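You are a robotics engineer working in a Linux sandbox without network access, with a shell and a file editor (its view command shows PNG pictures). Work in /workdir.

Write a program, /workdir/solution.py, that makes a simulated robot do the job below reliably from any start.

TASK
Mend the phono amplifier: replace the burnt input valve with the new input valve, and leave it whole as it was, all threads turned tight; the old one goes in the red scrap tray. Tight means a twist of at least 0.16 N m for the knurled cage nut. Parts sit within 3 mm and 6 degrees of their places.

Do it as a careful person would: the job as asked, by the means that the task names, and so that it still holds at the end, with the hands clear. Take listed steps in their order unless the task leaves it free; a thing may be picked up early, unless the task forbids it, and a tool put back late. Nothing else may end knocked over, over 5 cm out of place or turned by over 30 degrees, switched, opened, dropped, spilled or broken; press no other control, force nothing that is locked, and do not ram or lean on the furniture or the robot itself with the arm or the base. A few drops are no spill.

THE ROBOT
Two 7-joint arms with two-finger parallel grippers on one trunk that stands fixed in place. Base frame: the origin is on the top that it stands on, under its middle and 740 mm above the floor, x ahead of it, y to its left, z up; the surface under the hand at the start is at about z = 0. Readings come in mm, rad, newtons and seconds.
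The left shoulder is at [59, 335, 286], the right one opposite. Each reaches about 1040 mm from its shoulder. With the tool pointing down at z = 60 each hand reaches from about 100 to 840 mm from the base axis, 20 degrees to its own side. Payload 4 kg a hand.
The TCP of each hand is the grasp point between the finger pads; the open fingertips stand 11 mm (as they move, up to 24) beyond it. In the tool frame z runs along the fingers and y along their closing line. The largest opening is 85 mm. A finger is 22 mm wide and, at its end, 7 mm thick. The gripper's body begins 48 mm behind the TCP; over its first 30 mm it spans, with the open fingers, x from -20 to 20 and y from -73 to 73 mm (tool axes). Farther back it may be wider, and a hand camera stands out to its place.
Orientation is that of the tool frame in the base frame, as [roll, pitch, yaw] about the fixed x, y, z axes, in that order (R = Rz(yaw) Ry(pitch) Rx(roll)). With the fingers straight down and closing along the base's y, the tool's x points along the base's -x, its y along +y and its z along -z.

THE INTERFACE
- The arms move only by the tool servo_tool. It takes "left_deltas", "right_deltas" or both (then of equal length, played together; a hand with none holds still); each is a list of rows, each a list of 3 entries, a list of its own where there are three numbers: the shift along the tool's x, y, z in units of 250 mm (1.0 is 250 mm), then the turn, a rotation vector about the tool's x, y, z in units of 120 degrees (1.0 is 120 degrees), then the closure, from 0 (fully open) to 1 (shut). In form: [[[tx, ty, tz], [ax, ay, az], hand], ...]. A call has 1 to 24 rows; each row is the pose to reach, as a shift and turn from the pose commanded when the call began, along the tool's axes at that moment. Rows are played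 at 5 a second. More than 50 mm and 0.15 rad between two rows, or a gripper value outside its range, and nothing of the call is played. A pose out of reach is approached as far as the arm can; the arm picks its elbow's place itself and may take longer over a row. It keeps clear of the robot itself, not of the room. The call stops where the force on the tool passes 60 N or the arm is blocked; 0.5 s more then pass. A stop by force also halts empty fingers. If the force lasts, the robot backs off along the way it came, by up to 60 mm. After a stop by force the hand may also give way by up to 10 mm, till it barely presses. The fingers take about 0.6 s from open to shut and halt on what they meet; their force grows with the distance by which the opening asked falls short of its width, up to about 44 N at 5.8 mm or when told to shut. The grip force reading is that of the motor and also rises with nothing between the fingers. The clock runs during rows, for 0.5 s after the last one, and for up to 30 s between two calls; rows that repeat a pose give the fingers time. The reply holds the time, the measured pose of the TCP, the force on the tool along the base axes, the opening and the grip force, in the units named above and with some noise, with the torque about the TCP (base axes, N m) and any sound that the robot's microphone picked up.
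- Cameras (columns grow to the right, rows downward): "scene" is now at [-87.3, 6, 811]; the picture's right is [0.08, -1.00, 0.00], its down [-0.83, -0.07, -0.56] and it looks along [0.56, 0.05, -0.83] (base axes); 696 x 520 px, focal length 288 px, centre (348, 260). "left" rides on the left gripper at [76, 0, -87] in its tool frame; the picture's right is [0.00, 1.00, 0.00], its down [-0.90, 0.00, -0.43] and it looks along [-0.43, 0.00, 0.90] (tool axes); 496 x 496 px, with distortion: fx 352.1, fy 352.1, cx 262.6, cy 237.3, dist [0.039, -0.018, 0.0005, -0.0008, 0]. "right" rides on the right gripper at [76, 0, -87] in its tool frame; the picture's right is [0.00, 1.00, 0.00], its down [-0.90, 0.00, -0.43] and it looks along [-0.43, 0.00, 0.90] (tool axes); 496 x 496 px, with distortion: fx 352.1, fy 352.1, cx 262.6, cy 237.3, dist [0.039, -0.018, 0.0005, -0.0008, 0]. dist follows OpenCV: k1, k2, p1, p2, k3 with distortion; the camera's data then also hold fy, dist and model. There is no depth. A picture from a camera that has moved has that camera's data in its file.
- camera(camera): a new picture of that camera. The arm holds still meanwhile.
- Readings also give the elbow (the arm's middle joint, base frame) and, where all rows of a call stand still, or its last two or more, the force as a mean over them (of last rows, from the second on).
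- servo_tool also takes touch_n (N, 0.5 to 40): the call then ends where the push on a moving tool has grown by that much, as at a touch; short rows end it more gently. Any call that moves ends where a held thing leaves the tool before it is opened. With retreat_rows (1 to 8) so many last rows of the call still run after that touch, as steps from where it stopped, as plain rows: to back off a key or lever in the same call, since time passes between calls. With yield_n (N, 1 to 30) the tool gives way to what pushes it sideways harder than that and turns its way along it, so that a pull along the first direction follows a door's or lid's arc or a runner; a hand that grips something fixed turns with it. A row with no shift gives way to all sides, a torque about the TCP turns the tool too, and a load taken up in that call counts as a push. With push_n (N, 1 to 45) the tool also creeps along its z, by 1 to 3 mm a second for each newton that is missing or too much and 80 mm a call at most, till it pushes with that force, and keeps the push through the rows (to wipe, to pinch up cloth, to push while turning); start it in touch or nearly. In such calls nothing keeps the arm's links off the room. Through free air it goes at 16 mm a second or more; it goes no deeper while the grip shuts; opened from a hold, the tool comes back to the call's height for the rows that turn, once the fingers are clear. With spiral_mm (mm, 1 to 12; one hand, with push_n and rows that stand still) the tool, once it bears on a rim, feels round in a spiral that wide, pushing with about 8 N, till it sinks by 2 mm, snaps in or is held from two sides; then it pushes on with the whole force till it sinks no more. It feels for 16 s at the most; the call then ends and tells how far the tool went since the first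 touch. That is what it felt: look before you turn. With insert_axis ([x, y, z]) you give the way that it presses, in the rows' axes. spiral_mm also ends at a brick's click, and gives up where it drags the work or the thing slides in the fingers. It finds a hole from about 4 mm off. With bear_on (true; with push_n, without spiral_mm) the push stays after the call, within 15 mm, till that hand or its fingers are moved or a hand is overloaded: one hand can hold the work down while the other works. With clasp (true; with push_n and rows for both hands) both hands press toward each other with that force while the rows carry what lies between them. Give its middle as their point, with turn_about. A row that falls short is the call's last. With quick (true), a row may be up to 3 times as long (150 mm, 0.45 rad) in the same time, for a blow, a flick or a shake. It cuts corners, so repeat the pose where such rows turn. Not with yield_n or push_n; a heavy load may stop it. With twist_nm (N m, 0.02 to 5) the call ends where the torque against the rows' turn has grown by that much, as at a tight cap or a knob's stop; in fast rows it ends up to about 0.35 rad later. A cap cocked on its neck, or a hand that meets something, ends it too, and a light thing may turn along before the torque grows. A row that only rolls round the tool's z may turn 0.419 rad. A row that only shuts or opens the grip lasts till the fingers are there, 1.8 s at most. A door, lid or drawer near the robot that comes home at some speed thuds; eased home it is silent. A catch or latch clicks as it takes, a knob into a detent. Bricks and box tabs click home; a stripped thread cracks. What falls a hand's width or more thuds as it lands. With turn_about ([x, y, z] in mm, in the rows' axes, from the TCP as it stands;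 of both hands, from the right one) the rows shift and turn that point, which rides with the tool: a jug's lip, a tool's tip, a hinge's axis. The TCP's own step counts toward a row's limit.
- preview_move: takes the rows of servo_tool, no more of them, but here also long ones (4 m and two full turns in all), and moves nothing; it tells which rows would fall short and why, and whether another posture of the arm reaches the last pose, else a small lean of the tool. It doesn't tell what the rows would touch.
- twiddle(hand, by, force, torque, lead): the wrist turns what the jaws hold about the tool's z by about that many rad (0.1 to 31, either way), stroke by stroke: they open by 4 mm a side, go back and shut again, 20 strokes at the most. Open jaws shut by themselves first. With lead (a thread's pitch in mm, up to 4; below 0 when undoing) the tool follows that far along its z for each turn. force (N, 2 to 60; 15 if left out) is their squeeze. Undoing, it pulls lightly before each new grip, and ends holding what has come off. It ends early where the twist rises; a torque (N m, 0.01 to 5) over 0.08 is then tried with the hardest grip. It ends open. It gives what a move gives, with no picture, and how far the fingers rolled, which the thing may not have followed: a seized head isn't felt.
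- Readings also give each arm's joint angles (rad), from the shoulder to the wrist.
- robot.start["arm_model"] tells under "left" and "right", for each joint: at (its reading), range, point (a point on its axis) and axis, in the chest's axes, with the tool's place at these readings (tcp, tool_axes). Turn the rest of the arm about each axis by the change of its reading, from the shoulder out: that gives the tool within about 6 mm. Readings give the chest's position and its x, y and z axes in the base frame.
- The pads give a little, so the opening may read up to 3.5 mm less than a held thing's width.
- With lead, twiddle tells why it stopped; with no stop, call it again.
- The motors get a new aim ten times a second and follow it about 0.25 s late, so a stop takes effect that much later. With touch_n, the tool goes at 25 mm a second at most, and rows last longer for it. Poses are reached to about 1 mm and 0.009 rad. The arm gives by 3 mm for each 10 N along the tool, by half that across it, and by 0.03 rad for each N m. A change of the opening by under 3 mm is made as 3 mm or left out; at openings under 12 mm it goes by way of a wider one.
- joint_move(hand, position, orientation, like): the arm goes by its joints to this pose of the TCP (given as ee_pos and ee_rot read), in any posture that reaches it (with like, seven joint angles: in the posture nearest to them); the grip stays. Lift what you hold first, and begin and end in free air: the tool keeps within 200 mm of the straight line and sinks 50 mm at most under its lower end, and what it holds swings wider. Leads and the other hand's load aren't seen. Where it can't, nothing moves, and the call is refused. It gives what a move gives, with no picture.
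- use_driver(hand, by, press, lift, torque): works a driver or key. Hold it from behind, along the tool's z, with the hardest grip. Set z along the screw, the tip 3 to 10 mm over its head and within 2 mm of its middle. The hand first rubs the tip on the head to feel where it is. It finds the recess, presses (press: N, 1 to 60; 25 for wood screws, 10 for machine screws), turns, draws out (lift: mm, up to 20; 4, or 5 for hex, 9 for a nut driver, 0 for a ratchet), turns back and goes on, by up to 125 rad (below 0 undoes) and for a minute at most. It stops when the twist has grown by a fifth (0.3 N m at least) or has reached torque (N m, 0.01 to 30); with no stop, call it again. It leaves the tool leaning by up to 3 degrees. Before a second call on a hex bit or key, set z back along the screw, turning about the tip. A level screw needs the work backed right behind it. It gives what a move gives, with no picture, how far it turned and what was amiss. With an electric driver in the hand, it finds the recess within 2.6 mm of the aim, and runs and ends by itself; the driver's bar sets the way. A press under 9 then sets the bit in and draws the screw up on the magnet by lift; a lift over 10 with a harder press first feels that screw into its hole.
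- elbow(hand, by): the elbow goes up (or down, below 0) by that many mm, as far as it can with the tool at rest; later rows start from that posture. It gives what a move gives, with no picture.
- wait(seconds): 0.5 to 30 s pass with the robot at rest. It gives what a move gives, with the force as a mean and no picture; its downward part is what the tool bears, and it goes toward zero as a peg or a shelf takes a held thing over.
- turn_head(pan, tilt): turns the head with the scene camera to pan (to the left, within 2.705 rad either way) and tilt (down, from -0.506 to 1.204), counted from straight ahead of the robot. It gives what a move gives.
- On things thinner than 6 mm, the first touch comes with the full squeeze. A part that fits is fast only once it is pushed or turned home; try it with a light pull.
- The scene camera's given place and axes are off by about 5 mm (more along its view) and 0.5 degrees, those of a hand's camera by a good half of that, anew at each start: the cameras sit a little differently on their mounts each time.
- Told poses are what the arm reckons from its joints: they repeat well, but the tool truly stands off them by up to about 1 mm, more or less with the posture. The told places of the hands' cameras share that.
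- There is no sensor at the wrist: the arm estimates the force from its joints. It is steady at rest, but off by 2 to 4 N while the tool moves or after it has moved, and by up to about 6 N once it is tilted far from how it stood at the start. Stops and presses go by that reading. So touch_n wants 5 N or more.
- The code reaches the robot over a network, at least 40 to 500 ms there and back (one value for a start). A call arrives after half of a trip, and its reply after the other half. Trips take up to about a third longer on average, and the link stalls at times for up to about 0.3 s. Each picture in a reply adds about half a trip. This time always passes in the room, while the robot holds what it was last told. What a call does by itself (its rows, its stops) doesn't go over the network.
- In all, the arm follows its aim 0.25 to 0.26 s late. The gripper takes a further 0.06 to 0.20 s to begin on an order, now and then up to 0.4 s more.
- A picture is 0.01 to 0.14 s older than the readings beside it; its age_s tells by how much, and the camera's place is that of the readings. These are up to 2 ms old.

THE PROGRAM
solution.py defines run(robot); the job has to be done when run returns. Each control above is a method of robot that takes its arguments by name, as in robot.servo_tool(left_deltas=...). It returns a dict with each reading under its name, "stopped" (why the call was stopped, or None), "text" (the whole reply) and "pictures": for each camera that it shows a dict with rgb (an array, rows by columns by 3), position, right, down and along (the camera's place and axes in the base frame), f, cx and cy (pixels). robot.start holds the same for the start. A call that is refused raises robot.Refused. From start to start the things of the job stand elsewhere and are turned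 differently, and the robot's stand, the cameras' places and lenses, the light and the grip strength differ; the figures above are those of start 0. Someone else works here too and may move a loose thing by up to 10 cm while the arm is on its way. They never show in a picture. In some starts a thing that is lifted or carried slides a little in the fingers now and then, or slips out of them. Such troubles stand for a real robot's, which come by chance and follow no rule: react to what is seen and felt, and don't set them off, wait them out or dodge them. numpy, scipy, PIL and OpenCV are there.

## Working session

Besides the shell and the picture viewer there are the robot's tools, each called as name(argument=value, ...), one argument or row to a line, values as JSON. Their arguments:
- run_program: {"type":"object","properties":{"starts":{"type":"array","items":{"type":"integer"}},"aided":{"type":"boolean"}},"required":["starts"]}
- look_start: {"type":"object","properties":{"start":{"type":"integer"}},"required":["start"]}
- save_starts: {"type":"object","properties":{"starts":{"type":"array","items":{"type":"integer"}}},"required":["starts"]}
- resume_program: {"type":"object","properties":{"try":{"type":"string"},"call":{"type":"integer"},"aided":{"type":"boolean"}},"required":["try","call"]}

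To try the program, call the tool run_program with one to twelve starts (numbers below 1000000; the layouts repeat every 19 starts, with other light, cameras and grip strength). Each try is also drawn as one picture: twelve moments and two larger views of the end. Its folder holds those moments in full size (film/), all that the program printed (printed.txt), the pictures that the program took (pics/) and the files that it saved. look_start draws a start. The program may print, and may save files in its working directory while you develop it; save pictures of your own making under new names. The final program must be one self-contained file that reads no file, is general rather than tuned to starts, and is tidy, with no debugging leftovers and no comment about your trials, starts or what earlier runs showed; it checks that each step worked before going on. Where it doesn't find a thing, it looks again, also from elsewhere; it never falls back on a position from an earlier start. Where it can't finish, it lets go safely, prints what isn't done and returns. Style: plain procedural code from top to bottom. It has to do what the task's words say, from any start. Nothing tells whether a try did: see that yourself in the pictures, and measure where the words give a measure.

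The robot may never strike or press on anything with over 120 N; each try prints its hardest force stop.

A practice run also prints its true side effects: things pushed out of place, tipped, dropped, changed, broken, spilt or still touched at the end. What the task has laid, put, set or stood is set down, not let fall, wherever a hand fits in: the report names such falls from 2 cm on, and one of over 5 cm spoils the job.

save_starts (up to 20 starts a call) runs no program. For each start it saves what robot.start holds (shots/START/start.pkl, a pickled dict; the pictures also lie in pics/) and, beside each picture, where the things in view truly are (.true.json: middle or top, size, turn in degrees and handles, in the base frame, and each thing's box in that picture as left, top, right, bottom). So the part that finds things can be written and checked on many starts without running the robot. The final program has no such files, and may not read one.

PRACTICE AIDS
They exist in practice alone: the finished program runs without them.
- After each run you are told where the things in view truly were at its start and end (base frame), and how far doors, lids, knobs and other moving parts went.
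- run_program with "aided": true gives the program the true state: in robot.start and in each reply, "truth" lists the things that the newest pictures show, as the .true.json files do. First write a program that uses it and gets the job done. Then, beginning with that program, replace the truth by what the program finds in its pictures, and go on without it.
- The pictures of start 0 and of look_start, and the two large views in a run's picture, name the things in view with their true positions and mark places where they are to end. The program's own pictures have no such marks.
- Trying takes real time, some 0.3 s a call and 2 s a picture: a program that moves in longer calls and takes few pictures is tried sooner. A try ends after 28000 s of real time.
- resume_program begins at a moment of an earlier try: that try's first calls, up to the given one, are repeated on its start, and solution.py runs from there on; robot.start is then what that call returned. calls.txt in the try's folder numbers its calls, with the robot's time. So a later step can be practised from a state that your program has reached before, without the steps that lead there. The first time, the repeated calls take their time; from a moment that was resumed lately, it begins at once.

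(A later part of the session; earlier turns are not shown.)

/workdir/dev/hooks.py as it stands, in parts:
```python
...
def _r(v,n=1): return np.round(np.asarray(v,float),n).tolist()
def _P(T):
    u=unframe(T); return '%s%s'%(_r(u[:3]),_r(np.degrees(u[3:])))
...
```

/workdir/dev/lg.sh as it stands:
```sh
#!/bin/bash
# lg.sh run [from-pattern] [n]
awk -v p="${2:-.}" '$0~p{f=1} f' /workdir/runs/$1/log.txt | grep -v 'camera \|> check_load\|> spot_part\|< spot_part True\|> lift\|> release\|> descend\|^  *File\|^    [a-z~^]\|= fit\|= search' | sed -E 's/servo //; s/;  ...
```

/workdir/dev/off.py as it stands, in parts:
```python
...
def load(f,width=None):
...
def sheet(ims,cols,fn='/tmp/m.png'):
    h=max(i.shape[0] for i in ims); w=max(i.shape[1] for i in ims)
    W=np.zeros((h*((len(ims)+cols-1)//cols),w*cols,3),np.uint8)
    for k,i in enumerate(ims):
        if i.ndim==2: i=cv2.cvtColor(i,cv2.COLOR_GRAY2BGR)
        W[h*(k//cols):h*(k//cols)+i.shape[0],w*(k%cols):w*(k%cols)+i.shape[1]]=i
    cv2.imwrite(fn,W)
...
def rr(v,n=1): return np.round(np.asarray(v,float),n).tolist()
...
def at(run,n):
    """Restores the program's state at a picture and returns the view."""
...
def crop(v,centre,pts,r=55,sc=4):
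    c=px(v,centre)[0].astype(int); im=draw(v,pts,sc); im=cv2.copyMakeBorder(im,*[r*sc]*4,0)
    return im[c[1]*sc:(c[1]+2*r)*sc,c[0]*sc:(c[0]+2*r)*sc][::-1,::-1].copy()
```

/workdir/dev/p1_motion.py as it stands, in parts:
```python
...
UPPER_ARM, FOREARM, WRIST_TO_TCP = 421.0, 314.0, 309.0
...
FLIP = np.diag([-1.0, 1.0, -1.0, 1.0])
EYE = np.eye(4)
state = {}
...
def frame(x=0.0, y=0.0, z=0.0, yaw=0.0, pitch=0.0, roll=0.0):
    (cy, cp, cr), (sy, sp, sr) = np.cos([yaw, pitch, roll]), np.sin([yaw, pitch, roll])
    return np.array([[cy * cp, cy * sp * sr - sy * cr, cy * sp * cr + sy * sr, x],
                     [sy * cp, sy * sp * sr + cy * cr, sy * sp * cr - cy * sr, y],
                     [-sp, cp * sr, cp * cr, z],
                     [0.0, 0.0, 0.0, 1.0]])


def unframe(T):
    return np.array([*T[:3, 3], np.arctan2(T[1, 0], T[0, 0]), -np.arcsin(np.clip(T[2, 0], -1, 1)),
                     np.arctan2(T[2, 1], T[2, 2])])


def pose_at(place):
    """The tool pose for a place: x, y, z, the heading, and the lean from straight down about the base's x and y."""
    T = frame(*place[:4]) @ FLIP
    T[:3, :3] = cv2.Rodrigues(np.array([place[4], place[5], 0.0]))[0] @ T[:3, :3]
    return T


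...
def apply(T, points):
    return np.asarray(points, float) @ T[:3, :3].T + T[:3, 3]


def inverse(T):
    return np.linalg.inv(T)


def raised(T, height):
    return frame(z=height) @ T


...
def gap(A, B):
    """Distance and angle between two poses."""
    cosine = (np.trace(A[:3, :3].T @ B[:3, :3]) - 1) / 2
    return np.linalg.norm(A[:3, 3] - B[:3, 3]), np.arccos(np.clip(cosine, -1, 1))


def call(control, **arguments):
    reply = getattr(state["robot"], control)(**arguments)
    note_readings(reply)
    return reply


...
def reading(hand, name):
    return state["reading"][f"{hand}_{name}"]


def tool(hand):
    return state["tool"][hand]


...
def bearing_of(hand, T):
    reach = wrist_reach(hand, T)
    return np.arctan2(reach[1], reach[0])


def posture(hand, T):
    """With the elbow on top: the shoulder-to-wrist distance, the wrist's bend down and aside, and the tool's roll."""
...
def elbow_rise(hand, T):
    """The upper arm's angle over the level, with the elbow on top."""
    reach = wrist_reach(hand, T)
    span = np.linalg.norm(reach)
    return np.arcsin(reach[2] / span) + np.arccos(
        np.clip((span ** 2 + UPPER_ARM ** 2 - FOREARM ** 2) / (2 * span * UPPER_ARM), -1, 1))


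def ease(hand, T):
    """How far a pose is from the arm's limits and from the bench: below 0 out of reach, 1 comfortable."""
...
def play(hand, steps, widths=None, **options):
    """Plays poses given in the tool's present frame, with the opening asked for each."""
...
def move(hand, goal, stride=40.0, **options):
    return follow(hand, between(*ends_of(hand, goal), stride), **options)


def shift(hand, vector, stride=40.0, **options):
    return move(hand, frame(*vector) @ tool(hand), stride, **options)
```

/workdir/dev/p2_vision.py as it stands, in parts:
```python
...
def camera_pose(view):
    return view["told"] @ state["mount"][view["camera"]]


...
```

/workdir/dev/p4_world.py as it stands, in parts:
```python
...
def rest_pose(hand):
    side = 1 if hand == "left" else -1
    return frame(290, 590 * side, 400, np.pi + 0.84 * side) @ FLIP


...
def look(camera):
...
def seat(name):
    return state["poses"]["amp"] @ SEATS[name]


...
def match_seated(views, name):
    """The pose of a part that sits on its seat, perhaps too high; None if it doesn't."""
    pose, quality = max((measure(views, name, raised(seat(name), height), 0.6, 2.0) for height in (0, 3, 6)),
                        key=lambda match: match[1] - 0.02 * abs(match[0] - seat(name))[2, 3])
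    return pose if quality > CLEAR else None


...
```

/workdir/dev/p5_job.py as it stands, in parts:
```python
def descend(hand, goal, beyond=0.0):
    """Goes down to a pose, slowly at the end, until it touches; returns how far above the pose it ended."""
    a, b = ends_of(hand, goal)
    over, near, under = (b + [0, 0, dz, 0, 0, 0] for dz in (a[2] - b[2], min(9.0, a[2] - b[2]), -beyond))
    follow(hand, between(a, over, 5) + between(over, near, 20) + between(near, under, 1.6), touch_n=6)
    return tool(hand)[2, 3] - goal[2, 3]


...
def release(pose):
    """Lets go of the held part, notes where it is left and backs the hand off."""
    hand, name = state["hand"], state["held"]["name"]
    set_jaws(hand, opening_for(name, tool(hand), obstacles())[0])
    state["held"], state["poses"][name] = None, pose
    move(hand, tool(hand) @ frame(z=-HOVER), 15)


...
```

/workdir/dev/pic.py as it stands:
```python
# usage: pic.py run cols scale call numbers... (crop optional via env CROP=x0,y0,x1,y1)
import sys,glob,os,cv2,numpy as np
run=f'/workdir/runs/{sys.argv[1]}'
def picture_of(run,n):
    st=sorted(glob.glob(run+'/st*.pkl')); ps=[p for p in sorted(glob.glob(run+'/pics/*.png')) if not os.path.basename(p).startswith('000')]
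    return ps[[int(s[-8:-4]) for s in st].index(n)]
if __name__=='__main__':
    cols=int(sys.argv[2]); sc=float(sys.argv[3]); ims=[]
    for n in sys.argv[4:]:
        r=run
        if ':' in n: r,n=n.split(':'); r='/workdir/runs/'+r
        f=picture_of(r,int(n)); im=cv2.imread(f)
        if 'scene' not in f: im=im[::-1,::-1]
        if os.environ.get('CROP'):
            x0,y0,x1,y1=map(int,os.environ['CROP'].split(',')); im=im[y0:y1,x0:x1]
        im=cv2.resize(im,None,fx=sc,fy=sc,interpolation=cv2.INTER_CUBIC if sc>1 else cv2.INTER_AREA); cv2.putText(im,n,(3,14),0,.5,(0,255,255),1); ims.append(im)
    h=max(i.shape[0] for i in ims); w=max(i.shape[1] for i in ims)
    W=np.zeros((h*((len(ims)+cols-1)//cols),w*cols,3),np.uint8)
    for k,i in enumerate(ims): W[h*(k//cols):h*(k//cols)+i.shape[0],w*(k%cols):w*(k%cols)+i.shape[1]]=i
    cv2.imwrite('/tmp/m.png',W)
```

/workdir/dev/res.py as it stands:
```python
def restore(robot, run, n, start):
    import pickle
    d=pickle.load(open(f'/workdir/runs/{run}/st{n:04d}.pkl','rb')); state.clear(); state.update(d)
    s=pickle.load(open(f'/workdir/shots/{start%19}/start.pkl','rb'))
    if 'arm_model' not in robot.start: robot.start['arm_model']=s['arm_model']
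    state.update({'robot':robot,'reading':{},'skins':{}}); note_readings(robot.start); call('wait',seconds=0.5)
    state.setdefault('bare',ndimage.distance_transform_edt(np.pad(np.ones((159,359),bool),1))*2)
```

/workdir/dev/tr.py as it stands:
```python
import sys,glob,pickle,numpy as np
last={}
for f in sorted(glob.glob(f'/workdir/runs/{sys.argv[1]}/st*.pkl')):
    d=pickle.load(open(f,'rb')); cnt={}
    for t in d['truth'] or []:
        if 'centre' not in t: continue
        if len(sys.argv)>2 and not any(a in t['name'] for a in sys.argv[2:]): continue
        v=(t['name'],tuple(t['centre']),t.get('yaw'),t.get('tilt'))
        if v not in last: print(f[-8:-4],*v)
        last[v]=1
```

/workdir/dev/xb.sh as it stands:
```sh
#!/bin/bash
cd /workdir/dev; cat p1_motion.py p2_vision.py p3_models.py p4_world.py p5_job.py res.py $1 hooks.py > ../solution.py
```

View /tmp/m.png

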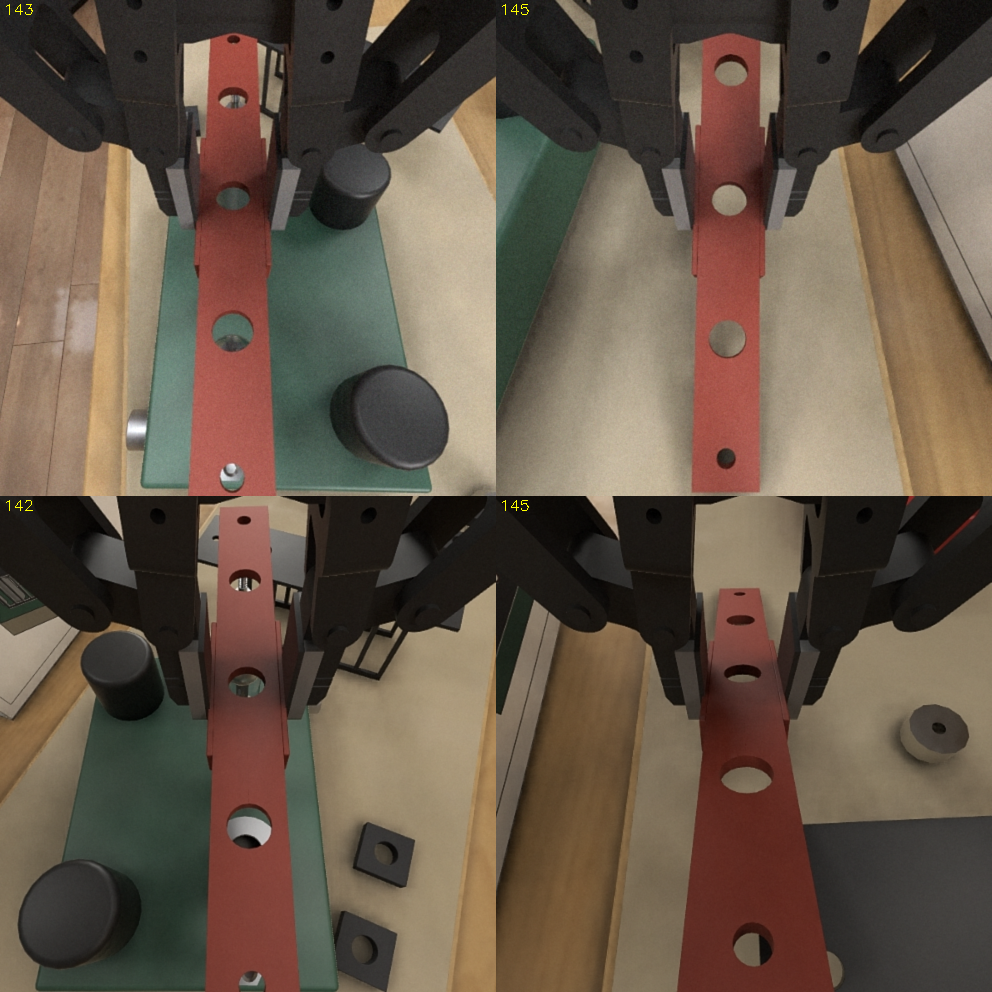

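```bash
cd /workdir/dev && for r in 018_start21 018_start22 018_start24 018_start27 018_start34 014_start0 014_start2 014_start3 014_start4 015_start2 015_start4 016_start3; do echo $r; awk '/> refit cage/{f=1} /> refit second nut/{f=0} f' ../runs/$r/log.txt | grep "< descend\|match_seated\|measure amp\|spiral" | tail -4 | cut -c1-120 | tr -d '\n'; echo; python tr.py $r "valve cage" | tail -1; done; python pic.py 018_start27 2 1 252 256 241 308
```

```text
018_start21
 = measure amp ([305.4, -155.0, 0.0][8.8, -0.0, 0.0],0.97)  < descend 0.34  = measure amp ([305.6, -154.9, 0.1][8.8, -0.0, 0.0],0.96)   = match_seated cage [305.8, -155.3, 128.2][8.9, -0.0, 0.0] 
0316 valve cage (304.0, -156.0, 93.0) 8.0 0
018_start22
 = measure amp ([548.2, 35.9, 0.0][88.9, -0.0, 0.0],0.93)  < descend 0.26  = measure amp ([548.3, 35.9, 0.2][88.9, -0.0, 0.0],0.95)   = match_seated cage [548.3, 35.4, 128.2][88.6, -0.0, 0.0] 
0250 valve cage (548.0, 34.0, 94.0) 89.0 0
018_start24
 = measure amp ([316.7, -174.0, 0.0][37.8, -0.0, 0.0],0.92)  < descend 1.01  = measure amp ([316.9, -174.4, 0.3][37.7, -0.0, 0.0],0.84)   = match_seated cage [316.6, -174.5, 128.3][38.2, -0.0, 0.0] 
0265 valve cage (318.0, -175.0, 93.0) 38.0 0
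018_start27
 = measure amp ([313.4, -142.8, -0.0][68.8, -0.0, 0.0],0.92)  < descend 1.47  = measure amp ([313.6, -142.8, 0.0][68.7, -0.0, 0.0],0.93)   = match_seated cage [313.4, -143.5, 129.3][68.6, -0.0, 0.0] 
0256 valve cage (314.0, -144.0, 95.0) 69.0 0
018_start34
 = measure amp ([399.0, -101.9, -0.0][12.2, -0.0, 0.0],0.97)  < descend 1.17  = measure amp ([399.2, -102.0, 0.4][12.3, -0.0, 0.0],0.97)   = match_seated cage [399.2, -101.6, 129.8][12.1, -0.0, 0.0] 
0290 valve cage (399.0, -102.0, 94.0) 12.0 0
014_start0

0006 valve cage (468.0, -70.0, 93.0) 63.0 0
014_start2

0006 valve cage (304.0, -155.0, 93.0) 8.0 0
014_start3

0006 valve cage (548.0, 35.0, 93.0) 89.0 0
014_start4

0006 valve cage (464.0, -89.0, 93.0) 165.0 0
015_start2

0006 valve cage (304.0, -155.0, 93.0) 8.0 0
015_start4

0145 valve cage (320.0, 61.0, 46.0) -150.0 0
016_start3

0006 valve cage (548.0, 35.0, 93.0) 89.0 0
```

View /tmp/m.png

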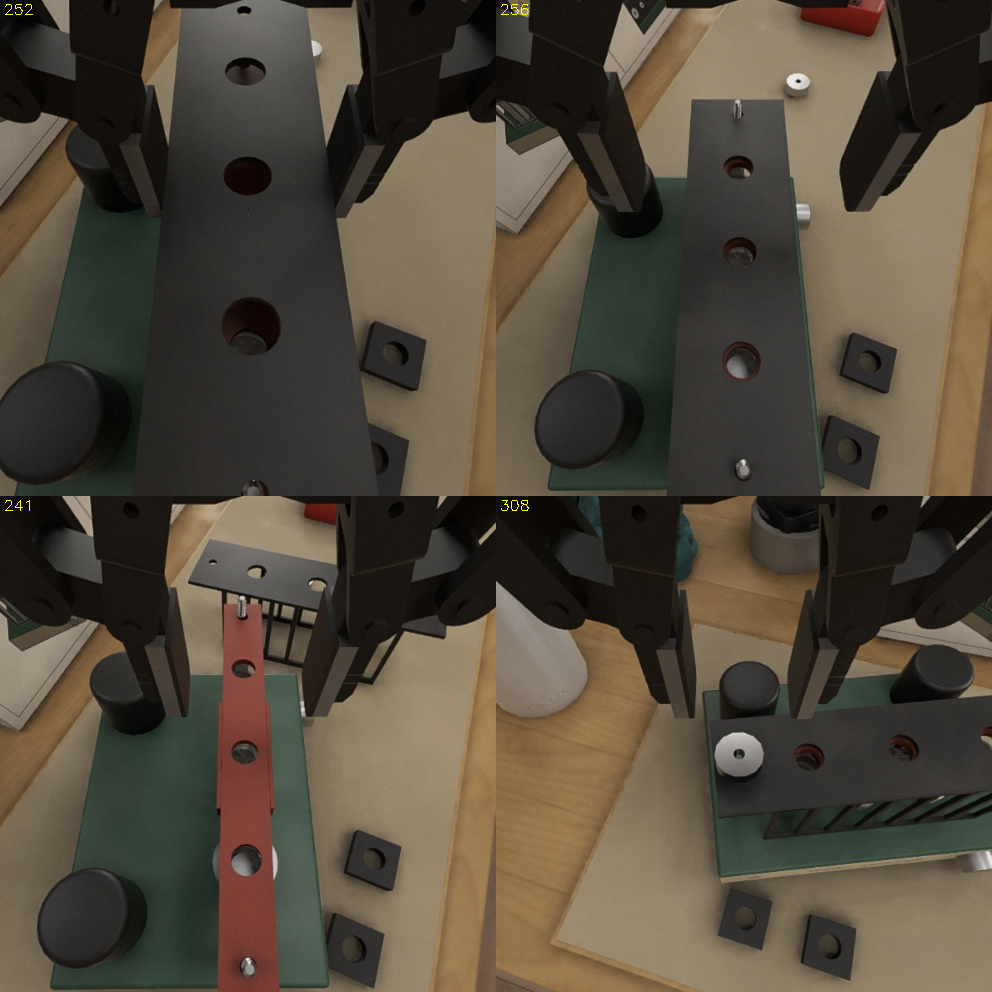

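```bash
cd /workdir/dev && for r in 018_start21 018_start22 018_start24 018_start27 018_start34; do echo $r; python tr.py $r "retainer" | sed -n '1p;$p'; python tr.py $r "valve cage" | sed -n '1p;$p';  python tr.py $r "shield" | sed -n '1p;$p'; python tr.py $r "new input" | sed -n '$p'; done; ls ../runs/018_start27; grep -n camera ../runs/018_start27/log.txt | head -14 | tr '\n' ' '
```

```text
018_start21
0006 valve retainer bar (304.0, -155.0, 119.0) 8.0 0
0290 valve retainer bar (305.0, -155.0, 119.0) 8.0 0
0006 valve cage (304.0, -155.0, 93.0) 8.0 0
0316 valve cage (304.0, -156.0, 93.0) 8.0 0
0006 valve shield (255.0, -162.0, 85.0) 8.0 0
0244 valve shield (255.0, -163.0, 85.0) 9.0 0
0328 new input valve (255.0, -162.0, 81.0) -94.0 1
018_start22
0006 valve retainer bar (548.0, 35.0, 119.0) 89.0 0
0230 valve retainer bar (548.0, 35.0, 140.0) 89.0 0
0006 valve cage (548.0, 35.0, 93.0) 89.0 0
0250 valve cage (548.0, 34.0, 94.0) 89.0 0
0006 valve shield (547.0, -15.0, 85.0) 89.0 0
0214 valve shield (547.0, -15.0, 156.0) 90.0 1
0219 new input valve (547.0, -15.0, 81.0) -14.0 1
018_start24
0006 valve retainer bar (318.0, -176.0, 119.0) 37.0 0
0222 valve retainer bar (318.0, -176.0, 119.0) 38.0 0
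0006 valve cage (318.0, -176.0, 93.0) 37.0 0
0265 valve cage (318.0, -175.0, 93.0) 38.0 0
0006 valve shield (278.0, -206.0, 85.0) 37.0 0
0253 valve shield (278.0, -206.0, 86.0) 37.0 0
0265 new input valve (277.0, -206.0, 82.0) -64.0 3
018_start27
0006 valve retainer bar (315.0, -143.0, 119.0) 69.0 0
0241 valve retainer bar (315.0, -144.0, 119.0) 69.0 0
0006 valve cage (315.0, -143.0, 93.0) 69.0 0
0256 valve cage (314.0, -144.0, 95.0) 69.0 0
0006 valve shield (297.0, -189.0, 85.0) 69.0 0
0281 valve shield (296.0, -189.0, 85.0) 69.0 0
0308 new input valve (296.0, -189.0, 81.0) 134.0 0
018_start34
0005 valve retainer bar (400.0, -102.0, 119.0) 12.0 0
0254 valve retainer bar (400.0, -101.0, 138.0) 12.0 0
0005 valve cage (400.0, -102.0, 93.0) 12.0 0
0290 valve cage (399.0, -102.0, 94.0) 12.0 0
0005 valve shield (350.0, -112.0, 85.0) 12.0 0
0243 valve shield (351.0, -112.0, 86.0) 7.0 0
0224 new input valve (351.0, -112.0, 81.0) -177.0 1
calls.txt
film
film.png
log.txt
pics
printed.txt
solution.py
st0006.pkl
st0008.pkl
st0011.pkl
st0013.pkl
st0015.pkl
st0020.pkl
st0022.pkl
st0024.pkl
st0026.pkl
st0028.pkl
st0030.pkl
st0032.pkl
st0034.pkl
st0036.pkl
st0039.pkl
st0041.pkl
st0043.pkl
st0046.pkl
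st0050.pkl
st0055.pkl
st0057.pkl
st0059.pkl
st0062.pkl
st0065.pkl
st0070.pkl
st0073.pkl
st0075.pkl
st0087.pkl
st0091.pkl
st0096.pkl
st0099.pkl
st0101.pkl
st0113.pkl
st0116.pkl
st0121.pkl
st0123.pkl
st0125.pkl
st0128.pkl
st0130.pkl
st0135.pkl
st0137.pkl
st0139.pkl
st0142.pkl
st0145.pkl
st0148.pkl
st0151.pkl
st0153.pkl
st0155.pkl
st0157.pkl
st0160.pkl
st0165.pkl
st0167.pkl
st0169.pkl
st0172.pkl
st0174.pkl
st0179.pkl
st0181.pkl
st0183.pkl
st0186.pkl
st0189.pkl
st0196.pkl
st0198.pkl
st0200.pkl
st0203.pkl
st0205.pkl
st0207.pkl
st0212.pkl
st0214.pkl
st0216.pkl
st0219.pkl
st0221.pkl
st0226.pkl
st0228.pkl
st0230.pkl
st0233.pkl
st0235.pkl
st0237.pkl
st0241.pkl
st0243.pkl
st0245.pkl
st0248.pkl
st0250.pkl
st0252.pkl
st0256.pkl
st0258.pkl
st0260.pkl
st0263.pkl
st0265.pkl
st0267.pkl
st0270.pkl
st0281.pkl
st0283.pkl
st0285.pkl
st0288.pkl
st0292.pkl
st0294.pkl
st0297.pkl
st0308.pkl
7: #6 camera scene 13: #8 camera right 19: #11 camera right 23: #13 camera right 27: #15 camera right 35: #20 camera left 40: #22 camera left 44: #24 camera left 48: #26 camera left 54:  #28 camera left 56:  #30 camera left 58:  #32 camera left 60:  #34 camera left 74: #36 camera left 
```

```bash
cd /workdir/dev && python pic.py 018_start27 3 0.9 11 15 22 26 207 283
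```

```text
(no output)
```

View /tmp/m.png

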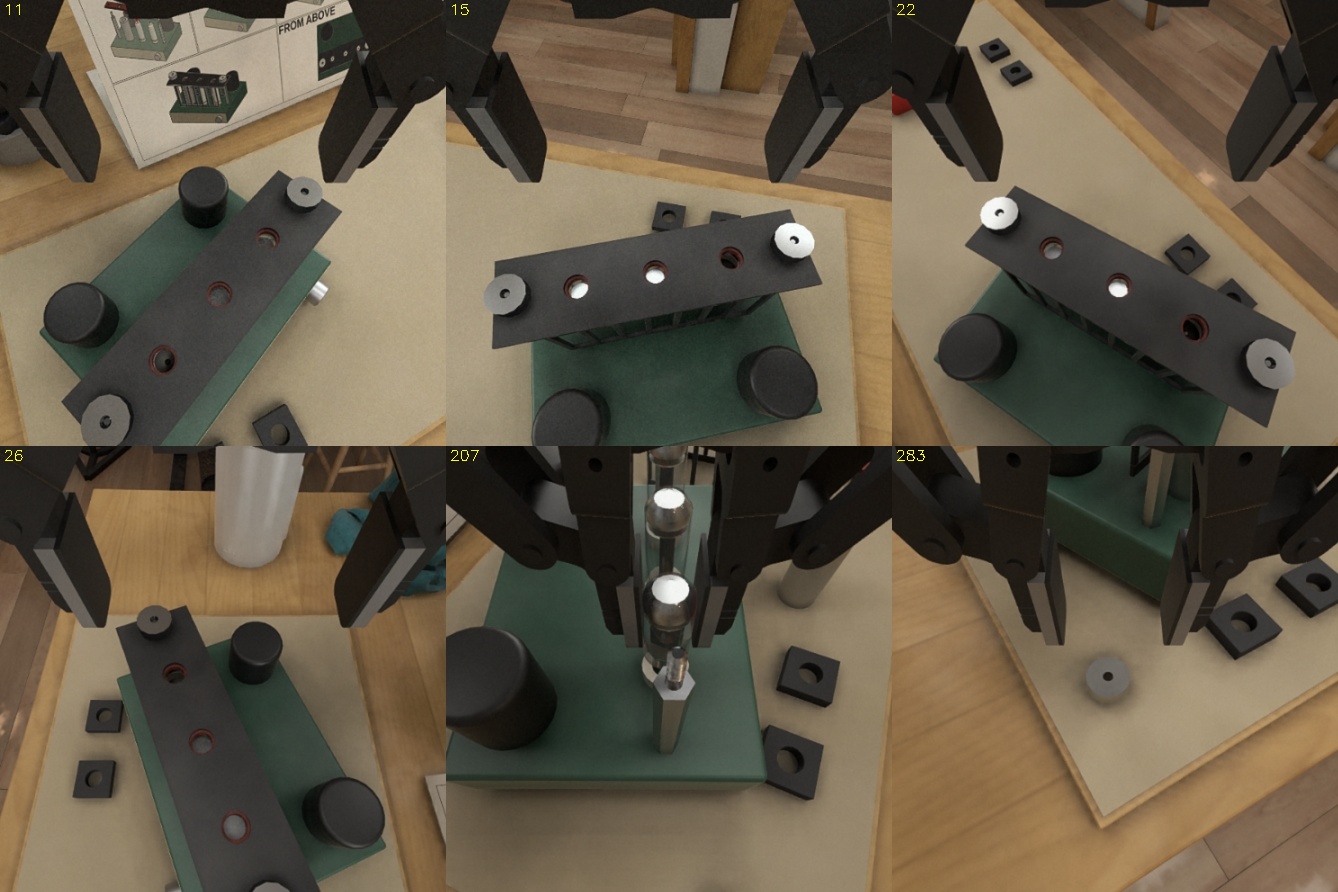

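```bash
cd /workdir/dev && python - <<'E'
from off import *
ims=[]
for run,n in (('018_start27',207),('018_start27',205),('018_start27',139),('018_start27',237),('018_start27',241),('018_start27',256),('018_start27',267),('018_start27',252)):
    v=at(run,n); A=state['poses']['amp']; eye=camera_pose(v)[:3,3]
    u=min((-88,88),key=lambda u:np.linalg.norm(apply(A,(u,0,130))-eye))
    ims.append(crop(v,apply(A,(u,0,129)),apply(A,[(u,0,z) for z in (122,137)]),r=32,sc=5))
sheet(ims,4)
E
```

```text
(no output)
```

View /tmp/m.png

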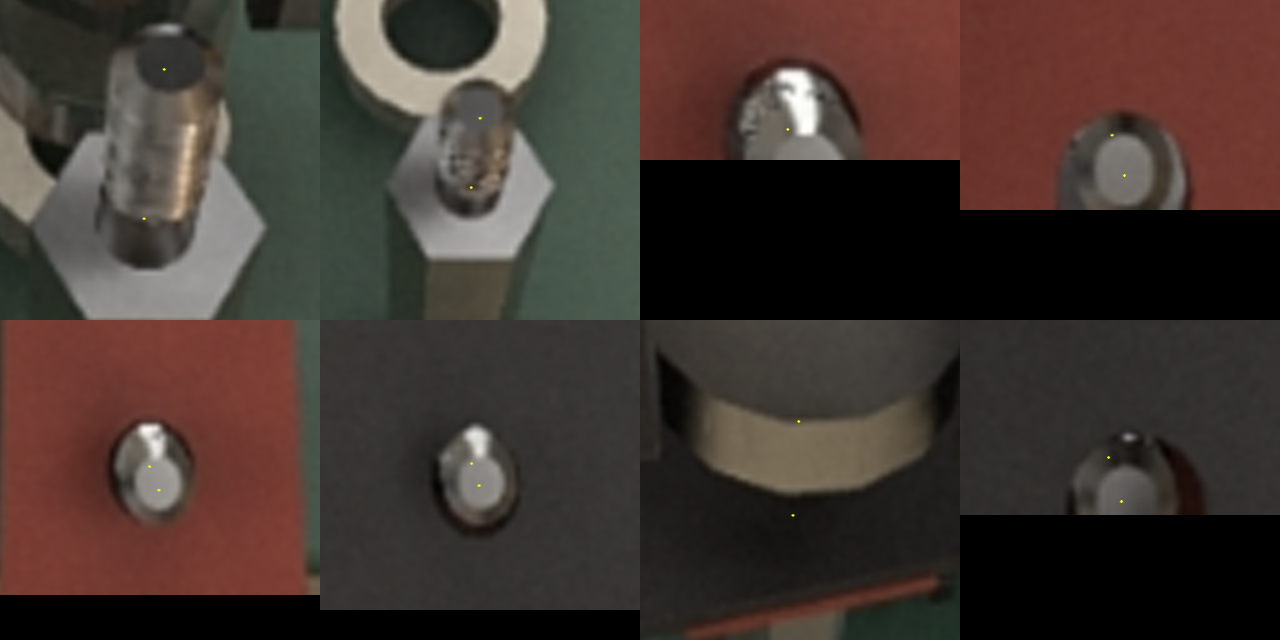

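```bash
cd /workdir/dev && W=330 ./lg.sh 018_start27 "> screw_on" 22; for r in 21 22 24; do grep "twidd" ../runs/018_start$r/log.txt | tail -2 | cut -c1-330; done
```

```text
 > screw_on second nut
  #269 t637 l 23 {'push_n': 6} [345.7,-60.4,156.4][-124.9,-0.3,0.4] F [0.3,1.2,0.1] Tz 0.04 w 32.4 g 0.0 q [0.3,-0.2,-1.7] el58 
  = measure amp ([313,-142.2,0][68.8,0,0],0.96) 
  #271 t638 l 1  [345.8,-60.3,158.6][-125.5,0.1,0.1] F [-0.2,1.5,0.1] Tz -0.06 w 32.4 g 0.1 q [0.3,-0.2,-1.7] el57 
  #272 t646 l 23 {'twist_nm': 0.3} [345.9,-61.1,158.2][-125.4,0,0] F [1,0.1,-0.4] Tz 0.02 w 32.8 g 0.0 q [1.5,-1,-1] el30 
  #273 t653 l 23 {'twist_nm': 0.3} [345.9,-61,157.7][-125.3,-0.1,-0.1] F [0,-1,1] Tz -0.03 w 32.4 g 0.0 q [1.5,-1,-1] el31 
  #274 t662 l 23 {'twist_nm': 0.3} [345.8,-60.9,157][-125.5,0.3,0] F [0.6,-0.6,1.7] Tz 0.05 w 32.0 g 0.1 q [1.4,-1,-1.1] el33 
  #275 t668 l 23 {'twist_nm': 0.3} [346.1,-61.2,156.3][-125.7,0.2,0.1] F [0,0.1,-0.6] Tz 0.01 w 32.0 g 0.1 q [1.4,-1,-1.1] el33 
  #276 t676 l 23 {'twist_nm': 0.3} [345.8,-61.1,156.4][-125.2,0.4,0] F [-0.4,-0.6,1.3] Tz -0.12 w 32.4 g 0.1 q [1.4,-0.9,-1.1] el35 
  #277 t684 l 23 {'twist_nm': 0.3} [346,-61.3,156.2][-125.6,0,0.2] F [-0.2,-1,-0.2] Tz -0.01 w 32.4 g 0.0 q [1.4,-0.9,-1.1] el36 
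  #278 t687 l 23 {'twist_nm': 0.3} [346,-60.9,155.5][150.6,-0.1,-0.1] F [-0.9,-0.7,0.9] Tz -0.29 w 22.4 g 23.7 q [0.2,-0.2,-0.3] el57 ['stop 6 (left hand): the torque grew by the amount asked; the commanded pose is now the measured one']
  #279 t698 twidd l 0 {'by': 20,'lead': 0.8,'force': 15,'torque': 0.24} [346.2,-61.1,155.3][144.3,0.1,-0.2] F [0.6,0.8,0.9] Tz 0.01 w 34.4 g 0.0 q [0.2,-0.1,-0.2] el57 ['fingers rolled: 0.035','strokes: 2','stopped: the twist at the wrist rose to the torque asked for']
  #280 t700 l 4  [346.1,-61.1,210.5][144.3,0.2,-0.2] F [0.2,1.1,-0.4] Tz -0.11 w 34.4 g 0.0 q [0.2,-0.1,-0.2] el61 
  = measure amp ([312.9,-141.8,0][68.8,0,0],0.91) 
  = measure second nut ([344.9,-60.2,141.1][68.8,0,0],0.95) 
  = measure second nut ([345.1,-60.3,141.6][68.8,0,0],0.95) 
  = measure second nut ([345.2,-60.4,142.1][68.8,0,0],0.95) 
  = match_seated second nut [344.9,-60.2,141.1][68.8,0,0] 
> refit first nut
 > stand_up first nut
 = choose_grip first nut (left,[0,0,14][-90,0,0]^) 
 > pick first nut (left,[0,0,14][-90,0,0]^)
  #300 t816 twidd l 0 {'by': 20, 'lead': 0.8, 'force': 15, 'torque': 0.24} [392.1, -141.9, 154.0][58.1, -0.4, 0.0] F [-0.3, 0.7, 0.3] Tz -0.07 w 36.5 g 0.1 q [0.1, -0.1, 1.2] el46 ['fingers rolled: 3.944', 'strokes: 3', 'stopped: the twist at the wrist rose to the torque asked for']
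  #326 t949 twidd l 0 {'by': 20, 'lead': 0.8, 'force': 15, 'torque': 0.24} [217.5, -168.0, 155.1][24.8, -0.0, 0.1] F [-1.5, 0.5, 0.5] Tz 0.05 w 36.5 g 0.1 q [0.0, -0.0, 1.5] el53 ['fingers rolled: 4.119', 'strokes: 3', 'stopped: the twist at the wrist rose to the torque asked for']
  #275 t763 twidd l 0 {'by': 20, 'lead': 0.8, 'force': 15, 'torque': 0.24} [549.5, 123.4, 154.7][114.6, -0.8, -0.4] F [-0.2, 2.9, 0.0] Tz 0.09 w 35.1 g 0.0 q [0.3, -0.2, 0.9] el51 ['fingers rolled: 3.456', 'strokes: 3', 'stopped: the twist at the wrist rose to the torque asked for']
  #303 t889 twidd l 0 {'by': 20, 'lead': 0.8, 'force': 15, 'torque': 0.24} [546.0, -52.7, 154.5][83.6, -0.2, 0.0] F [0.1, 0.5, 0.2] Tz 0.02 w 36.3 g 0.1 q [0.2, -0.2, 1.1] el40 ['fingers rolled: 3.805', 'strokes: 3', 'stopped: the twist at the wrist rose to the torque asked for']
  #263 t724 twidd l 0 {'by': 20, 'lead': 0.8, 'force': 15, 'torque': 0.24} [387.4, -120.9, 154.1][71.2, 0.2, -0.2] F [-1.6, -0.4, -0.8] Tz 0.04 w 34.0 g 0.1 q [-0.4, 0.3, 0.8] el47 ['fingers rolled: 5.201', 'strokes: 4', 'stopped: the twist at the wrist rose to the torque asked for']
  #307 t872 twidd l 0 {'by': 20, 'lead': 0.8, 'force': 15, 'torque': 0.24} [248.2, -227.0, 154.5][74.5, -0.0, 0.1] F [-0.9, -0.1, -1.8] Tz -0.03 w 35.3 g 0.1 q [0.3, -0.2, 0.7] el44 ['fingers rolled: 3.299', 'strokes: 3', 'stopped: the twist at the wrist rose to the torque asked for']
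```

```bash
cd /workdir/dev && cat > /tmp/x.py <<'E'
def tt(tag):
    r=call('camera',camera=state['hand'])
    print(tag,[(t['name'][:12],t['centre'],t.get('yaw'),t.get('tilt')) for t in r['truth'] if t['name'] in('valve cage','valve retainer bar') and 'centre' in t])
def canon(hand,T):
    s=1 if hand=='left' else -1
    span,down,aside,roll=posture(hand,T)
    bend=np.pi-np.arccos((UPPER_ARM**2+FOREARM**2-span**2)/(2*UPPER_ARM*FOREARM))
    return [float(v) for v in (-s*bearing_of(hand,T),np.pi/2-elbow_rise(hand,T),0,bend,0,np.hypot(down,aside),-s*roll)]
def jm(hand,T):
    u=unframe(T); t=state['reading']['clock']
    try: r=call('joint_move',hand=hand,position=u[:3].tolist(),orientation=u[:2:-1].tolist(),like=canon(hand,T))
    except state['robot'].Refused as e: print('refused',e); return
    print('jm',hand,_r(u[:3],0),'dt %.1f'%(r['clock']-t),'gap',_r(gap(tool(hand),T),3),'q',_r(reading(hand,'joint angles'),2),'like',_r(canon(hand,T),2),[l for l in r['text'].split('\n') if not l.startswith(('left_','right_','clock','chest','head pan'))])
def run(robot):
    restore(robot,'018_start27',252,27)
    h=state['hand']; A=state['poses']['amp']
    def st(tag,r=None): print(tag,_r((inverse(A)@tool(h))[:3,3],2),reading(h,'force'),[l[:200] for l in r['text'].split('\n') if l and not l.startswith(('left_','right_','clock','chest','head pan'))] if r else '')
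    st('touch')
    st('push8',play(h,[EYE]*4,push_n=8))
    for d in ((1,0),(-1,0),(0,1),(0,-1)):
        st(str(d),play(h,[frame(*d)]*3+[EYE]*3,push_n=8))
    tt('held')
    release(seat('cage')); tt('released')
    print('measured',_P(match_seated([look(h)],'cage')))
    shift(h,(0,0,100))
    for T in (rest_pose(h), frame(200,400,380,np.pi+1.5)@FLIP, frame(330,250,330,np.pi-0.3)@FLIP, frame(300,330,330,np.pi+2.0)@FLIP,frame(450,100,300,np.pi-2.4)@FLIP, frame(450,100,300,np.pi+1.5)@FLIP):
        jm(h,T)
    jm('right',frame(330,-250,330,np.pi+0.5)@FLIP)
    jm('right',frame(500,-250,300,np.pi+0.5,0.3)@FLIP)
E
./xb.sh /tmp/x.py; grep -n "^25[2-4]" ../runs/018_start27/calls.txt | cut -c1-150
```

```text
252:252 599.0 s camera
253:253 601.9 s servo_tool
254:254 602.9 s servo_tool
```

resume_program(
  try="018_start27",
  call=253,
  aided=true,
)

```text
start 27: the program ran to its end; ended at 667 s after 20 calls; force stops 0; side effects: none; picture: runs/020_start27/film.png
truly, at the start (base frame, mm): phono amplifier chassis middle [294.0, -135.0, 74.0], turned 69.0 degrees; valve retainer bar middle [315.0, -143.0, 119.0], turned 69.0 degrees; valve cage middle [315.0, -143.0, 93.0], turned 69.0 degrees; output valve middle [315.0, -143.0, 87.0], turned 69.0 degrees; output valve middle [333.0, -96.0, 87.0], turned 69.0 degrees; new input valve middle [656.0, 142.0, 21.0], turned 137.0 degrees; valve shield middle [297.0, -189.0, 85.0], turned 69.0 degrees; knurled cage nut middle [283.0, -225.0, 134.0], turned 69.0 degrees; knurled cage nut middle [346.0, -61.0, 134.0], turned 69.0 degrees; burnt input valve middle [297.0, -189.0, 81.0], turned 69.0 degrees; red scrap tray top [602.0, 186.0, 15.0], turned 46.0 degrees; beige work board middle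 [433.0, -12.0, 10.0], turned 46.0 degrees; phono amplifier leaflet middle [236.0, 219.0, 133.0], turned 48.0 degrees; scrap tray middle [602.0, 186.0, 25.0], turned 46.0 degrees
truly, at the end (base frame, mm): phono amplifier chassis middle [294.0, -135.0, 74.0], turned 69.0 degrees; valve retainer bar middle [315.0, -144.0, 119.0], turned 69.0 degrees; valve cage middle [314.0, -144.0, 95.0], turned 69.0 degrees; output valve middle [315.0, -143.0, 87.0], turned 69.0 degrees; output valve middle [333.0, -96.0, 87.0], turned 69.0 degrees; new input valve middle [296.0, -190.0, 81.0], turned 134.0 degrees; valve shield middle [296.0, -190.0, 85.0], turned 69.0 degrees; knurled cage nut middle [283.0, -311.0, 17.0], turned -27.0 degrees; knurled cage nut middle [468.0, 66.0, 17.0], turned -103.0 degrees; burnt input valve middle [599.0, 184.0, 25.0], turned -27.0 degrees; red scrap tray top [599.0, 188.0, 15.0], turned 46.0 degrees; beige work board middle [433.0, -13.0, 10.0], turned 46.0 degrees; phono amplifier leaflet middle [236.0, 219.0, 133.0], turned 48.0 degrees; scrap tray middle [599.0, 188.0, 25.0], turned 46.0 degrees; synth lead plug middle [678.0, 349.0, 7.0], turned 45.0 degrees
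touch [-0.45, -1.31, 136.9] [-0.5, 0.4, -0.6] 
push8 [-0.54, -1.35, 136.9] [-1.8, 2.5, 6.4] ["left joints allow a turn about the tool's z of: [2.967, -4.712]"]
(1, 0) [-0.51, -1.44, 136.9] [-1.8, 2.5, 6.4] ["left joints allow a turn about the tool's z of: [2.967, -4.712]"]
(-1, 0) [-0.51, -1.44, 136.9] [-1.8, 2.5, 6.4] ["left joints allow a turn about the tool's z of: [2.967, -4.712]"]
(0, 1) [-0.51, -1.44, 136.9] [-1.8, 2.4, 6.4] ["left joints allow a turn about the tool's z of: [2.967, -4.712]"]
(0, -1) [-0.53, -1.66, 136.9] [-1.8, 2.5, 6.4] ["left joints allow a turn about the tool's z of: [2.967, -4.712]"]
held [('valve retain', [315.0, -144.0, 119.0], 69.0, 0), ('valve cage', [315.0, -144.0, 95.0], 69.0, 0)]
released [('valve retain', [315.0, -144.0, 119.0], 69.0, 0), ('valve cage', [314.0, -144.0, 95.0], 69.0, 0)]
measured [313.4, -143.7, 129.4][68.6, -0.0, 0.0]
jm left [290.0, 590.0, 400.0] dt 5.1 gap [0.735, 0.005] q [-0.76, 0.08, 0.1, 1.48, -0.01, 1.58, 0.02] like [-0.83, 0.07, 0.0, 1.49, 0.0, 1.58, -0.01] []
jm left [200.0, 400.0, 380.0] dt 3.8 gap [0.648, 0.004] q [-0.44, -0.39, 0.02, 1.92, 0.0, 1.61, -1.04] like [-0.43, -0.39, 0.0, 1.92, 0.0, 1.61, -1.07] []
jm left [330.0, 250.0, 330.0] dt 4.6 gap [0.539, 0.005] q [0.19, -0.06, -0.09, 1.84, -0.0, 1.36, 0.02] like [0.3, -0.05, 0.0, 1.84, 0.0, 1.35, -0.0] []
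jm left [300.0, 330.0, 330.0] dt 6.5 gap [0.447, 0.006] q [-0.03, -0.17, -0.02, 1.93, -0.01, 1.37, -1.98] like [0.02, -0.16, 0.0, 1.93, 0.0, 1.37, -2.02] []
jm left [450.0, 100.0, 300.0] dt 11.8 gap [0.361, 0.004] q [0.5, 0.36, -0.04, 1.44, 0.02, 1.35, 1.85] like [0.54, 0.36, 0.0, 1.43, 0.0, 1.34, 1.86] []
jm left [450.0, 100.0, 300.0] dt 11.9 gap [0.424, 0.002] q [0.56, 0.35, 0.04, 1.44, -0.01, 1.34, -2.01] like [0.54, 0.36, 0.0, 1.43, 0.0, 1.34, -2.04] []
jm right [330.0, -250.0, 330.0] dt 4.1 gap [0.7, 0.005] q [0.38, -0.06, 0.09, 1.84, 0.01, 1.36, 0.2] like [0.3, -0.05, 0.0, 1.84, 0.0, 1.35, 0.2] []
jm right [500.0, -250.0, 300.0] dt 1.9 gap [0.671, 0.003] q [0.05, 0.16, -0.06, 1.76, -0.13, 0.96, 0.46] like [0.11, 0.16, 0.0, 1.75, 0.0, 0.95, 0.45] []
```

```bash
cd /workdir/dev && cat > /tmp/x.py <<'E'
def tt(tag):
    r=call('camera',camera=state['hand'])
    print(tag,[(t['name'][:12],t['centre'],t.get('yaw'),t.get('tilt')) for t in r['truth'] if t['name'] in('valve cage',) and 'centre' in t])
def run(robot):
    restore(robot,'018_start27',252,27)
    h=state['hand']; A=state['poses']['amp']; G=seat('cage')@state['held']['grip']
    def st(tag,r=None): print(tag,_P(inverse(A)@tool(h)@FLIP),reading(h,'force'),[l[:200] for l in r['text'].split('\n') if l and not l.startswith(('left_','right_','clock','chest','head pan','left joints','stopped in'))] if r else '')
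    print('goal',_P(inverse(A)@G@FLIP))
    st('touch'); T0=tool(h).copy()
    for d in ((0,0),(0,-0.7),(0,0.7),(0.7,0),(-0.7,0),(0,-1.4),(0,1.4),(1.4,0),(-1.4,0)):
        g=A@frame(*d)@inverse(A)@G
        move(h,raised(g,4.5),5); descend(h,g,3); st(str(d))
    move(h,raised(T0,3),5); descend(h,T0,4); st('back')
    st('spiral',play(h,[EYE]*2,push_n=8,spiral_mm=2))
    tt('held')
    release(seat('cage')); tt('released')
    print('measured',_P(match_seated([look(h)],'cage')))
E
./xb.sh /tmp/x.py
```

```text
(no output)
```

resume_program(
  try="018_start27",
  call=253,
  aided=true,
)

```text
start 27: the program ran to its end; ended at 652 s after 27 calls; force stops 0; side effects: none; picture: runs/021_start27/film.png
truly, at the start (base frame, mm): phono amplifier chassis middle [294.0, -135.0, 74.0], turned 69.0 degrees; valve retainer bar middle [315.0, -143.0, 119.0], turned 69.0 degrees; valve cage middle [315.0, -143.0, 93.0], turned 69.0 degrees; output valve middle [315.0, -143.0, 87.0], turned 69.0 degrees; output valve middle [333.0, -96.0, 87.0], turned 69.0 degrees; new input valve middle [656.0, 142.0, 21.0], turned 137.0 degrees; valve shield middle [297.0, -189.0, 85.0], turned 69.0 degrees; knurled cage nut middle [283.0, -225.0, 134.0], turned 69.0 degrees; knurled cage nut middle [346.0, -61.0, 134.0], turned 69.0 degrees; burnt input valve middle [297.0, -189.0, 81.0], turned 69.0 degrees; red scrap tray top [602.0, 186.0, 15.0], turned 46.0 degrees; beige work board middle [433.0, -12.0, 10.0], turned 46.0 degrees; phono amplifier leaflet middle [236.0, 219.0, 133.0], turned 48.0 degrees; scrap tray middle [602.0, 186.0, 25.0], turned 46.0 degrees
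truly, at the end (base frame, mm): phono amplifier chassis middle [294.0, -135.0, 74.0], turned 69.0 degrees; valve retainer bar middle [315.0, -144.0, 119.0], turned 69.0 degrees; valve cage middle [315.0, -142.0, 94.0], turned 69.0 degrees; output valve middle [314.0, -143.0, 87.0], turned 69.0 degrees; output valve middle [332.0, -96.0, 87.0], turned 69.0 degrees; new input valve middle [296.0, -190.0, 81.0], turned 134.0 degrees; valve shield middle [296.0, -190.0, 85.0], turned 69.0 degrees; knurled cage nut middle [282.0, -311.0, 17.0], turned -27.0 degrees; knurled cage nut middle [468.0, 66.0, 17.0], turned -103.0 degrees; burnt input valve middle [598.0, 184.0, 25.0], turned -27.0 degrees; red scrap tray top [599.0, 188.0, 15.0], turned 46.0 degrees; beige work board middle [433.0, -12.0, 10.0], turned 46.0 degrees; phono amplifier leaflet middle [236.0, 219.0, 133.0], turned 48.0 degrees
goal [0.6, 0.1, 135.3][-0.0, 0.2, -0.0]
touch [-0.5, -1.3, 136.9][-0.1, 0.3, -0.2] [-0.5, 0.4, -0.6] 
(0, 0) [0.8, -0.2, 137.0][0.0, -0.0, 0.3] [2.6, -0.2, -1.3] 
(0, -0.7) [-0.1, -0.2, 137.0][-0.0, 0.2, -0.2] [2.7, -0.2, 1.4] 
(0, 0.7) [0.3, -0.5, 137.0][0.0, 0.1, -0.1] [0.5, 0.1, -0.4] 
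(0.7, 0) [0.9, -0.0, 136.7][0.0, 0.1, -0.1] [1.5, -0.7, 0.2] 
(-0.7, 0) [-0.3, -0.2, 137.0][-0.0, 0.2, 0.3] [3.0, -0.5, -0.2] 
(0, -1.4) [0.8, -1.9, 135.3][-0.0, 0.2, 0.2] [-1.3, 2.5, 3.4] 
(0, 1.4) [1.0, -0.2, 136.2][0.1, -0.1, -0.1] [0.3, -0.4, -1.8] 
(1.4, 0) [1.5, -0.5, 136.6][-0.0, 0.3, 0.2] [0.3, -3.6, 2.0] 
(-1.4, 0) [-0.3, -0.2, 136.5][0.1, 0.4, 0.1] [2.5, 2.1, 0.1] 
back [-0.3, -0.6, 136.7][-0.3, 0.3, -0.6] [0.6, 5.9, 0.9] 
spiral [1.3, -1.1, 135.3][0.5, 0.4, -0.4] [-2.7, 2.6, 8.7] ['the left tool went since the first touch: [0.8, 1.5, -1.4]']
held [('valve cage', [315.0, -142.0, 94.0], 69.0, 0)]
released [('valve cage', [315.0, -142.0, 94.0], 69.0, 0)]
measured [313.5, -142.1, 128.2][69.1, -0.0, 0.0]
```

```bash
cd /workdir/dev && cat > t40.py <<'E'
from off import *
from scipy.optimize import least_squares
S=pickle.load(open('../shots/0/start.pkl','rb')); M=S['arm_model']
def fk(h,q):
    m=M[h]; T=np.eye(4); T[:3,:3]=np.array(m['tool_axes']).T; T[:3,3]=m['tcp']
    for i in range(6,-1,-1):
        R=np.eye(4); R[:3,:3]=cv2.Rodrigues(np.array(m['axis'][i],float)*(q[i]-m['at'][i]))[0]; p=frame(*m['point'][i]); T=p@R@inverse(p)@T
    return frame(z=286)@T
def canon(hand,T):
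    s=1 if hand=='left' else -1
    span,down,aside,roll=posture(hand,T)
    bend=np.pi-np.arccos((UPPER_ARM**2+FOREARM**2-span**2)/(2*UPPER_ARM*FOREARM))
    return np.array((-s*bearing_of(hand,T),np.pi/2-elbow_rise(hand,T),0,bend,0,down,-s*roll))
def ik(h,T,like,fix=None):
    def f(q):
        D=inverse(T)@fk(h,q); return np.r_[D[:3,3],300*cv2.Rodrigues(D[:3,:3])[0].ravel(),0.5*(q-like),0 if fix is None else 300*(q[2]-fix)]
    return least_squares(f,like).x
def swing(h,q0,q1):
    A,B=fk(h,q0),fk(h,q1); P=np.array([fk(h,q0+(q1-q0)*t)[:3,3]-(A[:3,3]+(B-A)[:3,3]*t) for t in np.linspace(0,1,11)])
    return np.linalg.norm(P[:,:2],axis=1).max(),P[:,2].min()
if __name__=='__main__':
    h='left'
    for p in ((346,-61,200),(500,100,200),(330,250,300),(650,100,200)):
        T=frame(*p,np.pi)@FLIP; q=ik(h,T,canon(h,T)); out=[]
        for q3 in (0.5,0.9,1.5,2.2,3.0):
            q0=q
            for x in np.linspace(0,q3,6): q0=ik(h,T,q0,x)
            out.append(rr(swing(h,q0,q),0))
        print(p,rr(q,2),out)
    rng=np.random.default_rng(0)
    for L,R in ((100,.8),(160,1.2),(250,2)):
        res=[]
        while len(res)<150:
            p=rng.uniform((200,-300,60),(700,500,400)); a=rng.uniform(0,7); y=rng.uniform(0,7)
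            l0,l1=rng.normal(0,.1,2),rng.normal(0,.1,2)
            A=pose_at([*p,y,*l0]); B=pose_at([*(p+[L*np.cos(a),L*np.sin(a),0]),y+rng.uniform(-R,R),*l1])
            if min(ease(h,A),ease(h,B))<0.1 or abs(posture(h,A)[3]-posture(h,B)[3])>3: continue
            res.append(swing(h,ik(h,A,canon(h,A)),ik(h,B,canon(h,B))))
        res=np.array(res); print(L,'side',rr(np.percentile(res[:,0],[50,90,100])),'sink',rr(np.percentile(res[:,1],[50,10,0])))
E
python t40.py
```

```text
(346, -61, 200) [0.94, 0.51, 0.0, 1.54, -0.0, 1.1, -0.94] [[3.0, -5.0], [13.0, -17.0], [51.0, -52.0], [125.0, -79.0], [169.0, -65.0]]
(500, 100, 200) [0.48, 0.53, 0.0, 1.49, -0.0, 1.11, -0.48] [[3.0, -5.0], [13.0, -18.0], [51.0, -53.0], [124.0, -80.0], [172.0, -67.0]]
(330, 250, 300) [0.29, -0.04, 0.01, 1.93, 0.0, 1.26, -0.28] [[0.0, -0.0], [1.0, 0.0], [3.0, -0.0], [6.0, -22.0], [11.0, -13.0]]
(650, 100, 200) [0.37, 0.87, -0.0, 0.85, 0.0, 1.42, -0.37] [[4.0, -6.0], [13.0, -18.0], [41.0, -45.0], [87.0, -67.0], [144.0, -58.0]]
100 side [3.2, 5.5, 9.6] sink [-0.4, -2.4, -6.0]
160 side [7.8, 12.7, 40.5] sink [-0.0, -2.3, -8.6]
250 side [21.2, 30.7, 92.7] sink [0.0, -2.6, -9.7]
```

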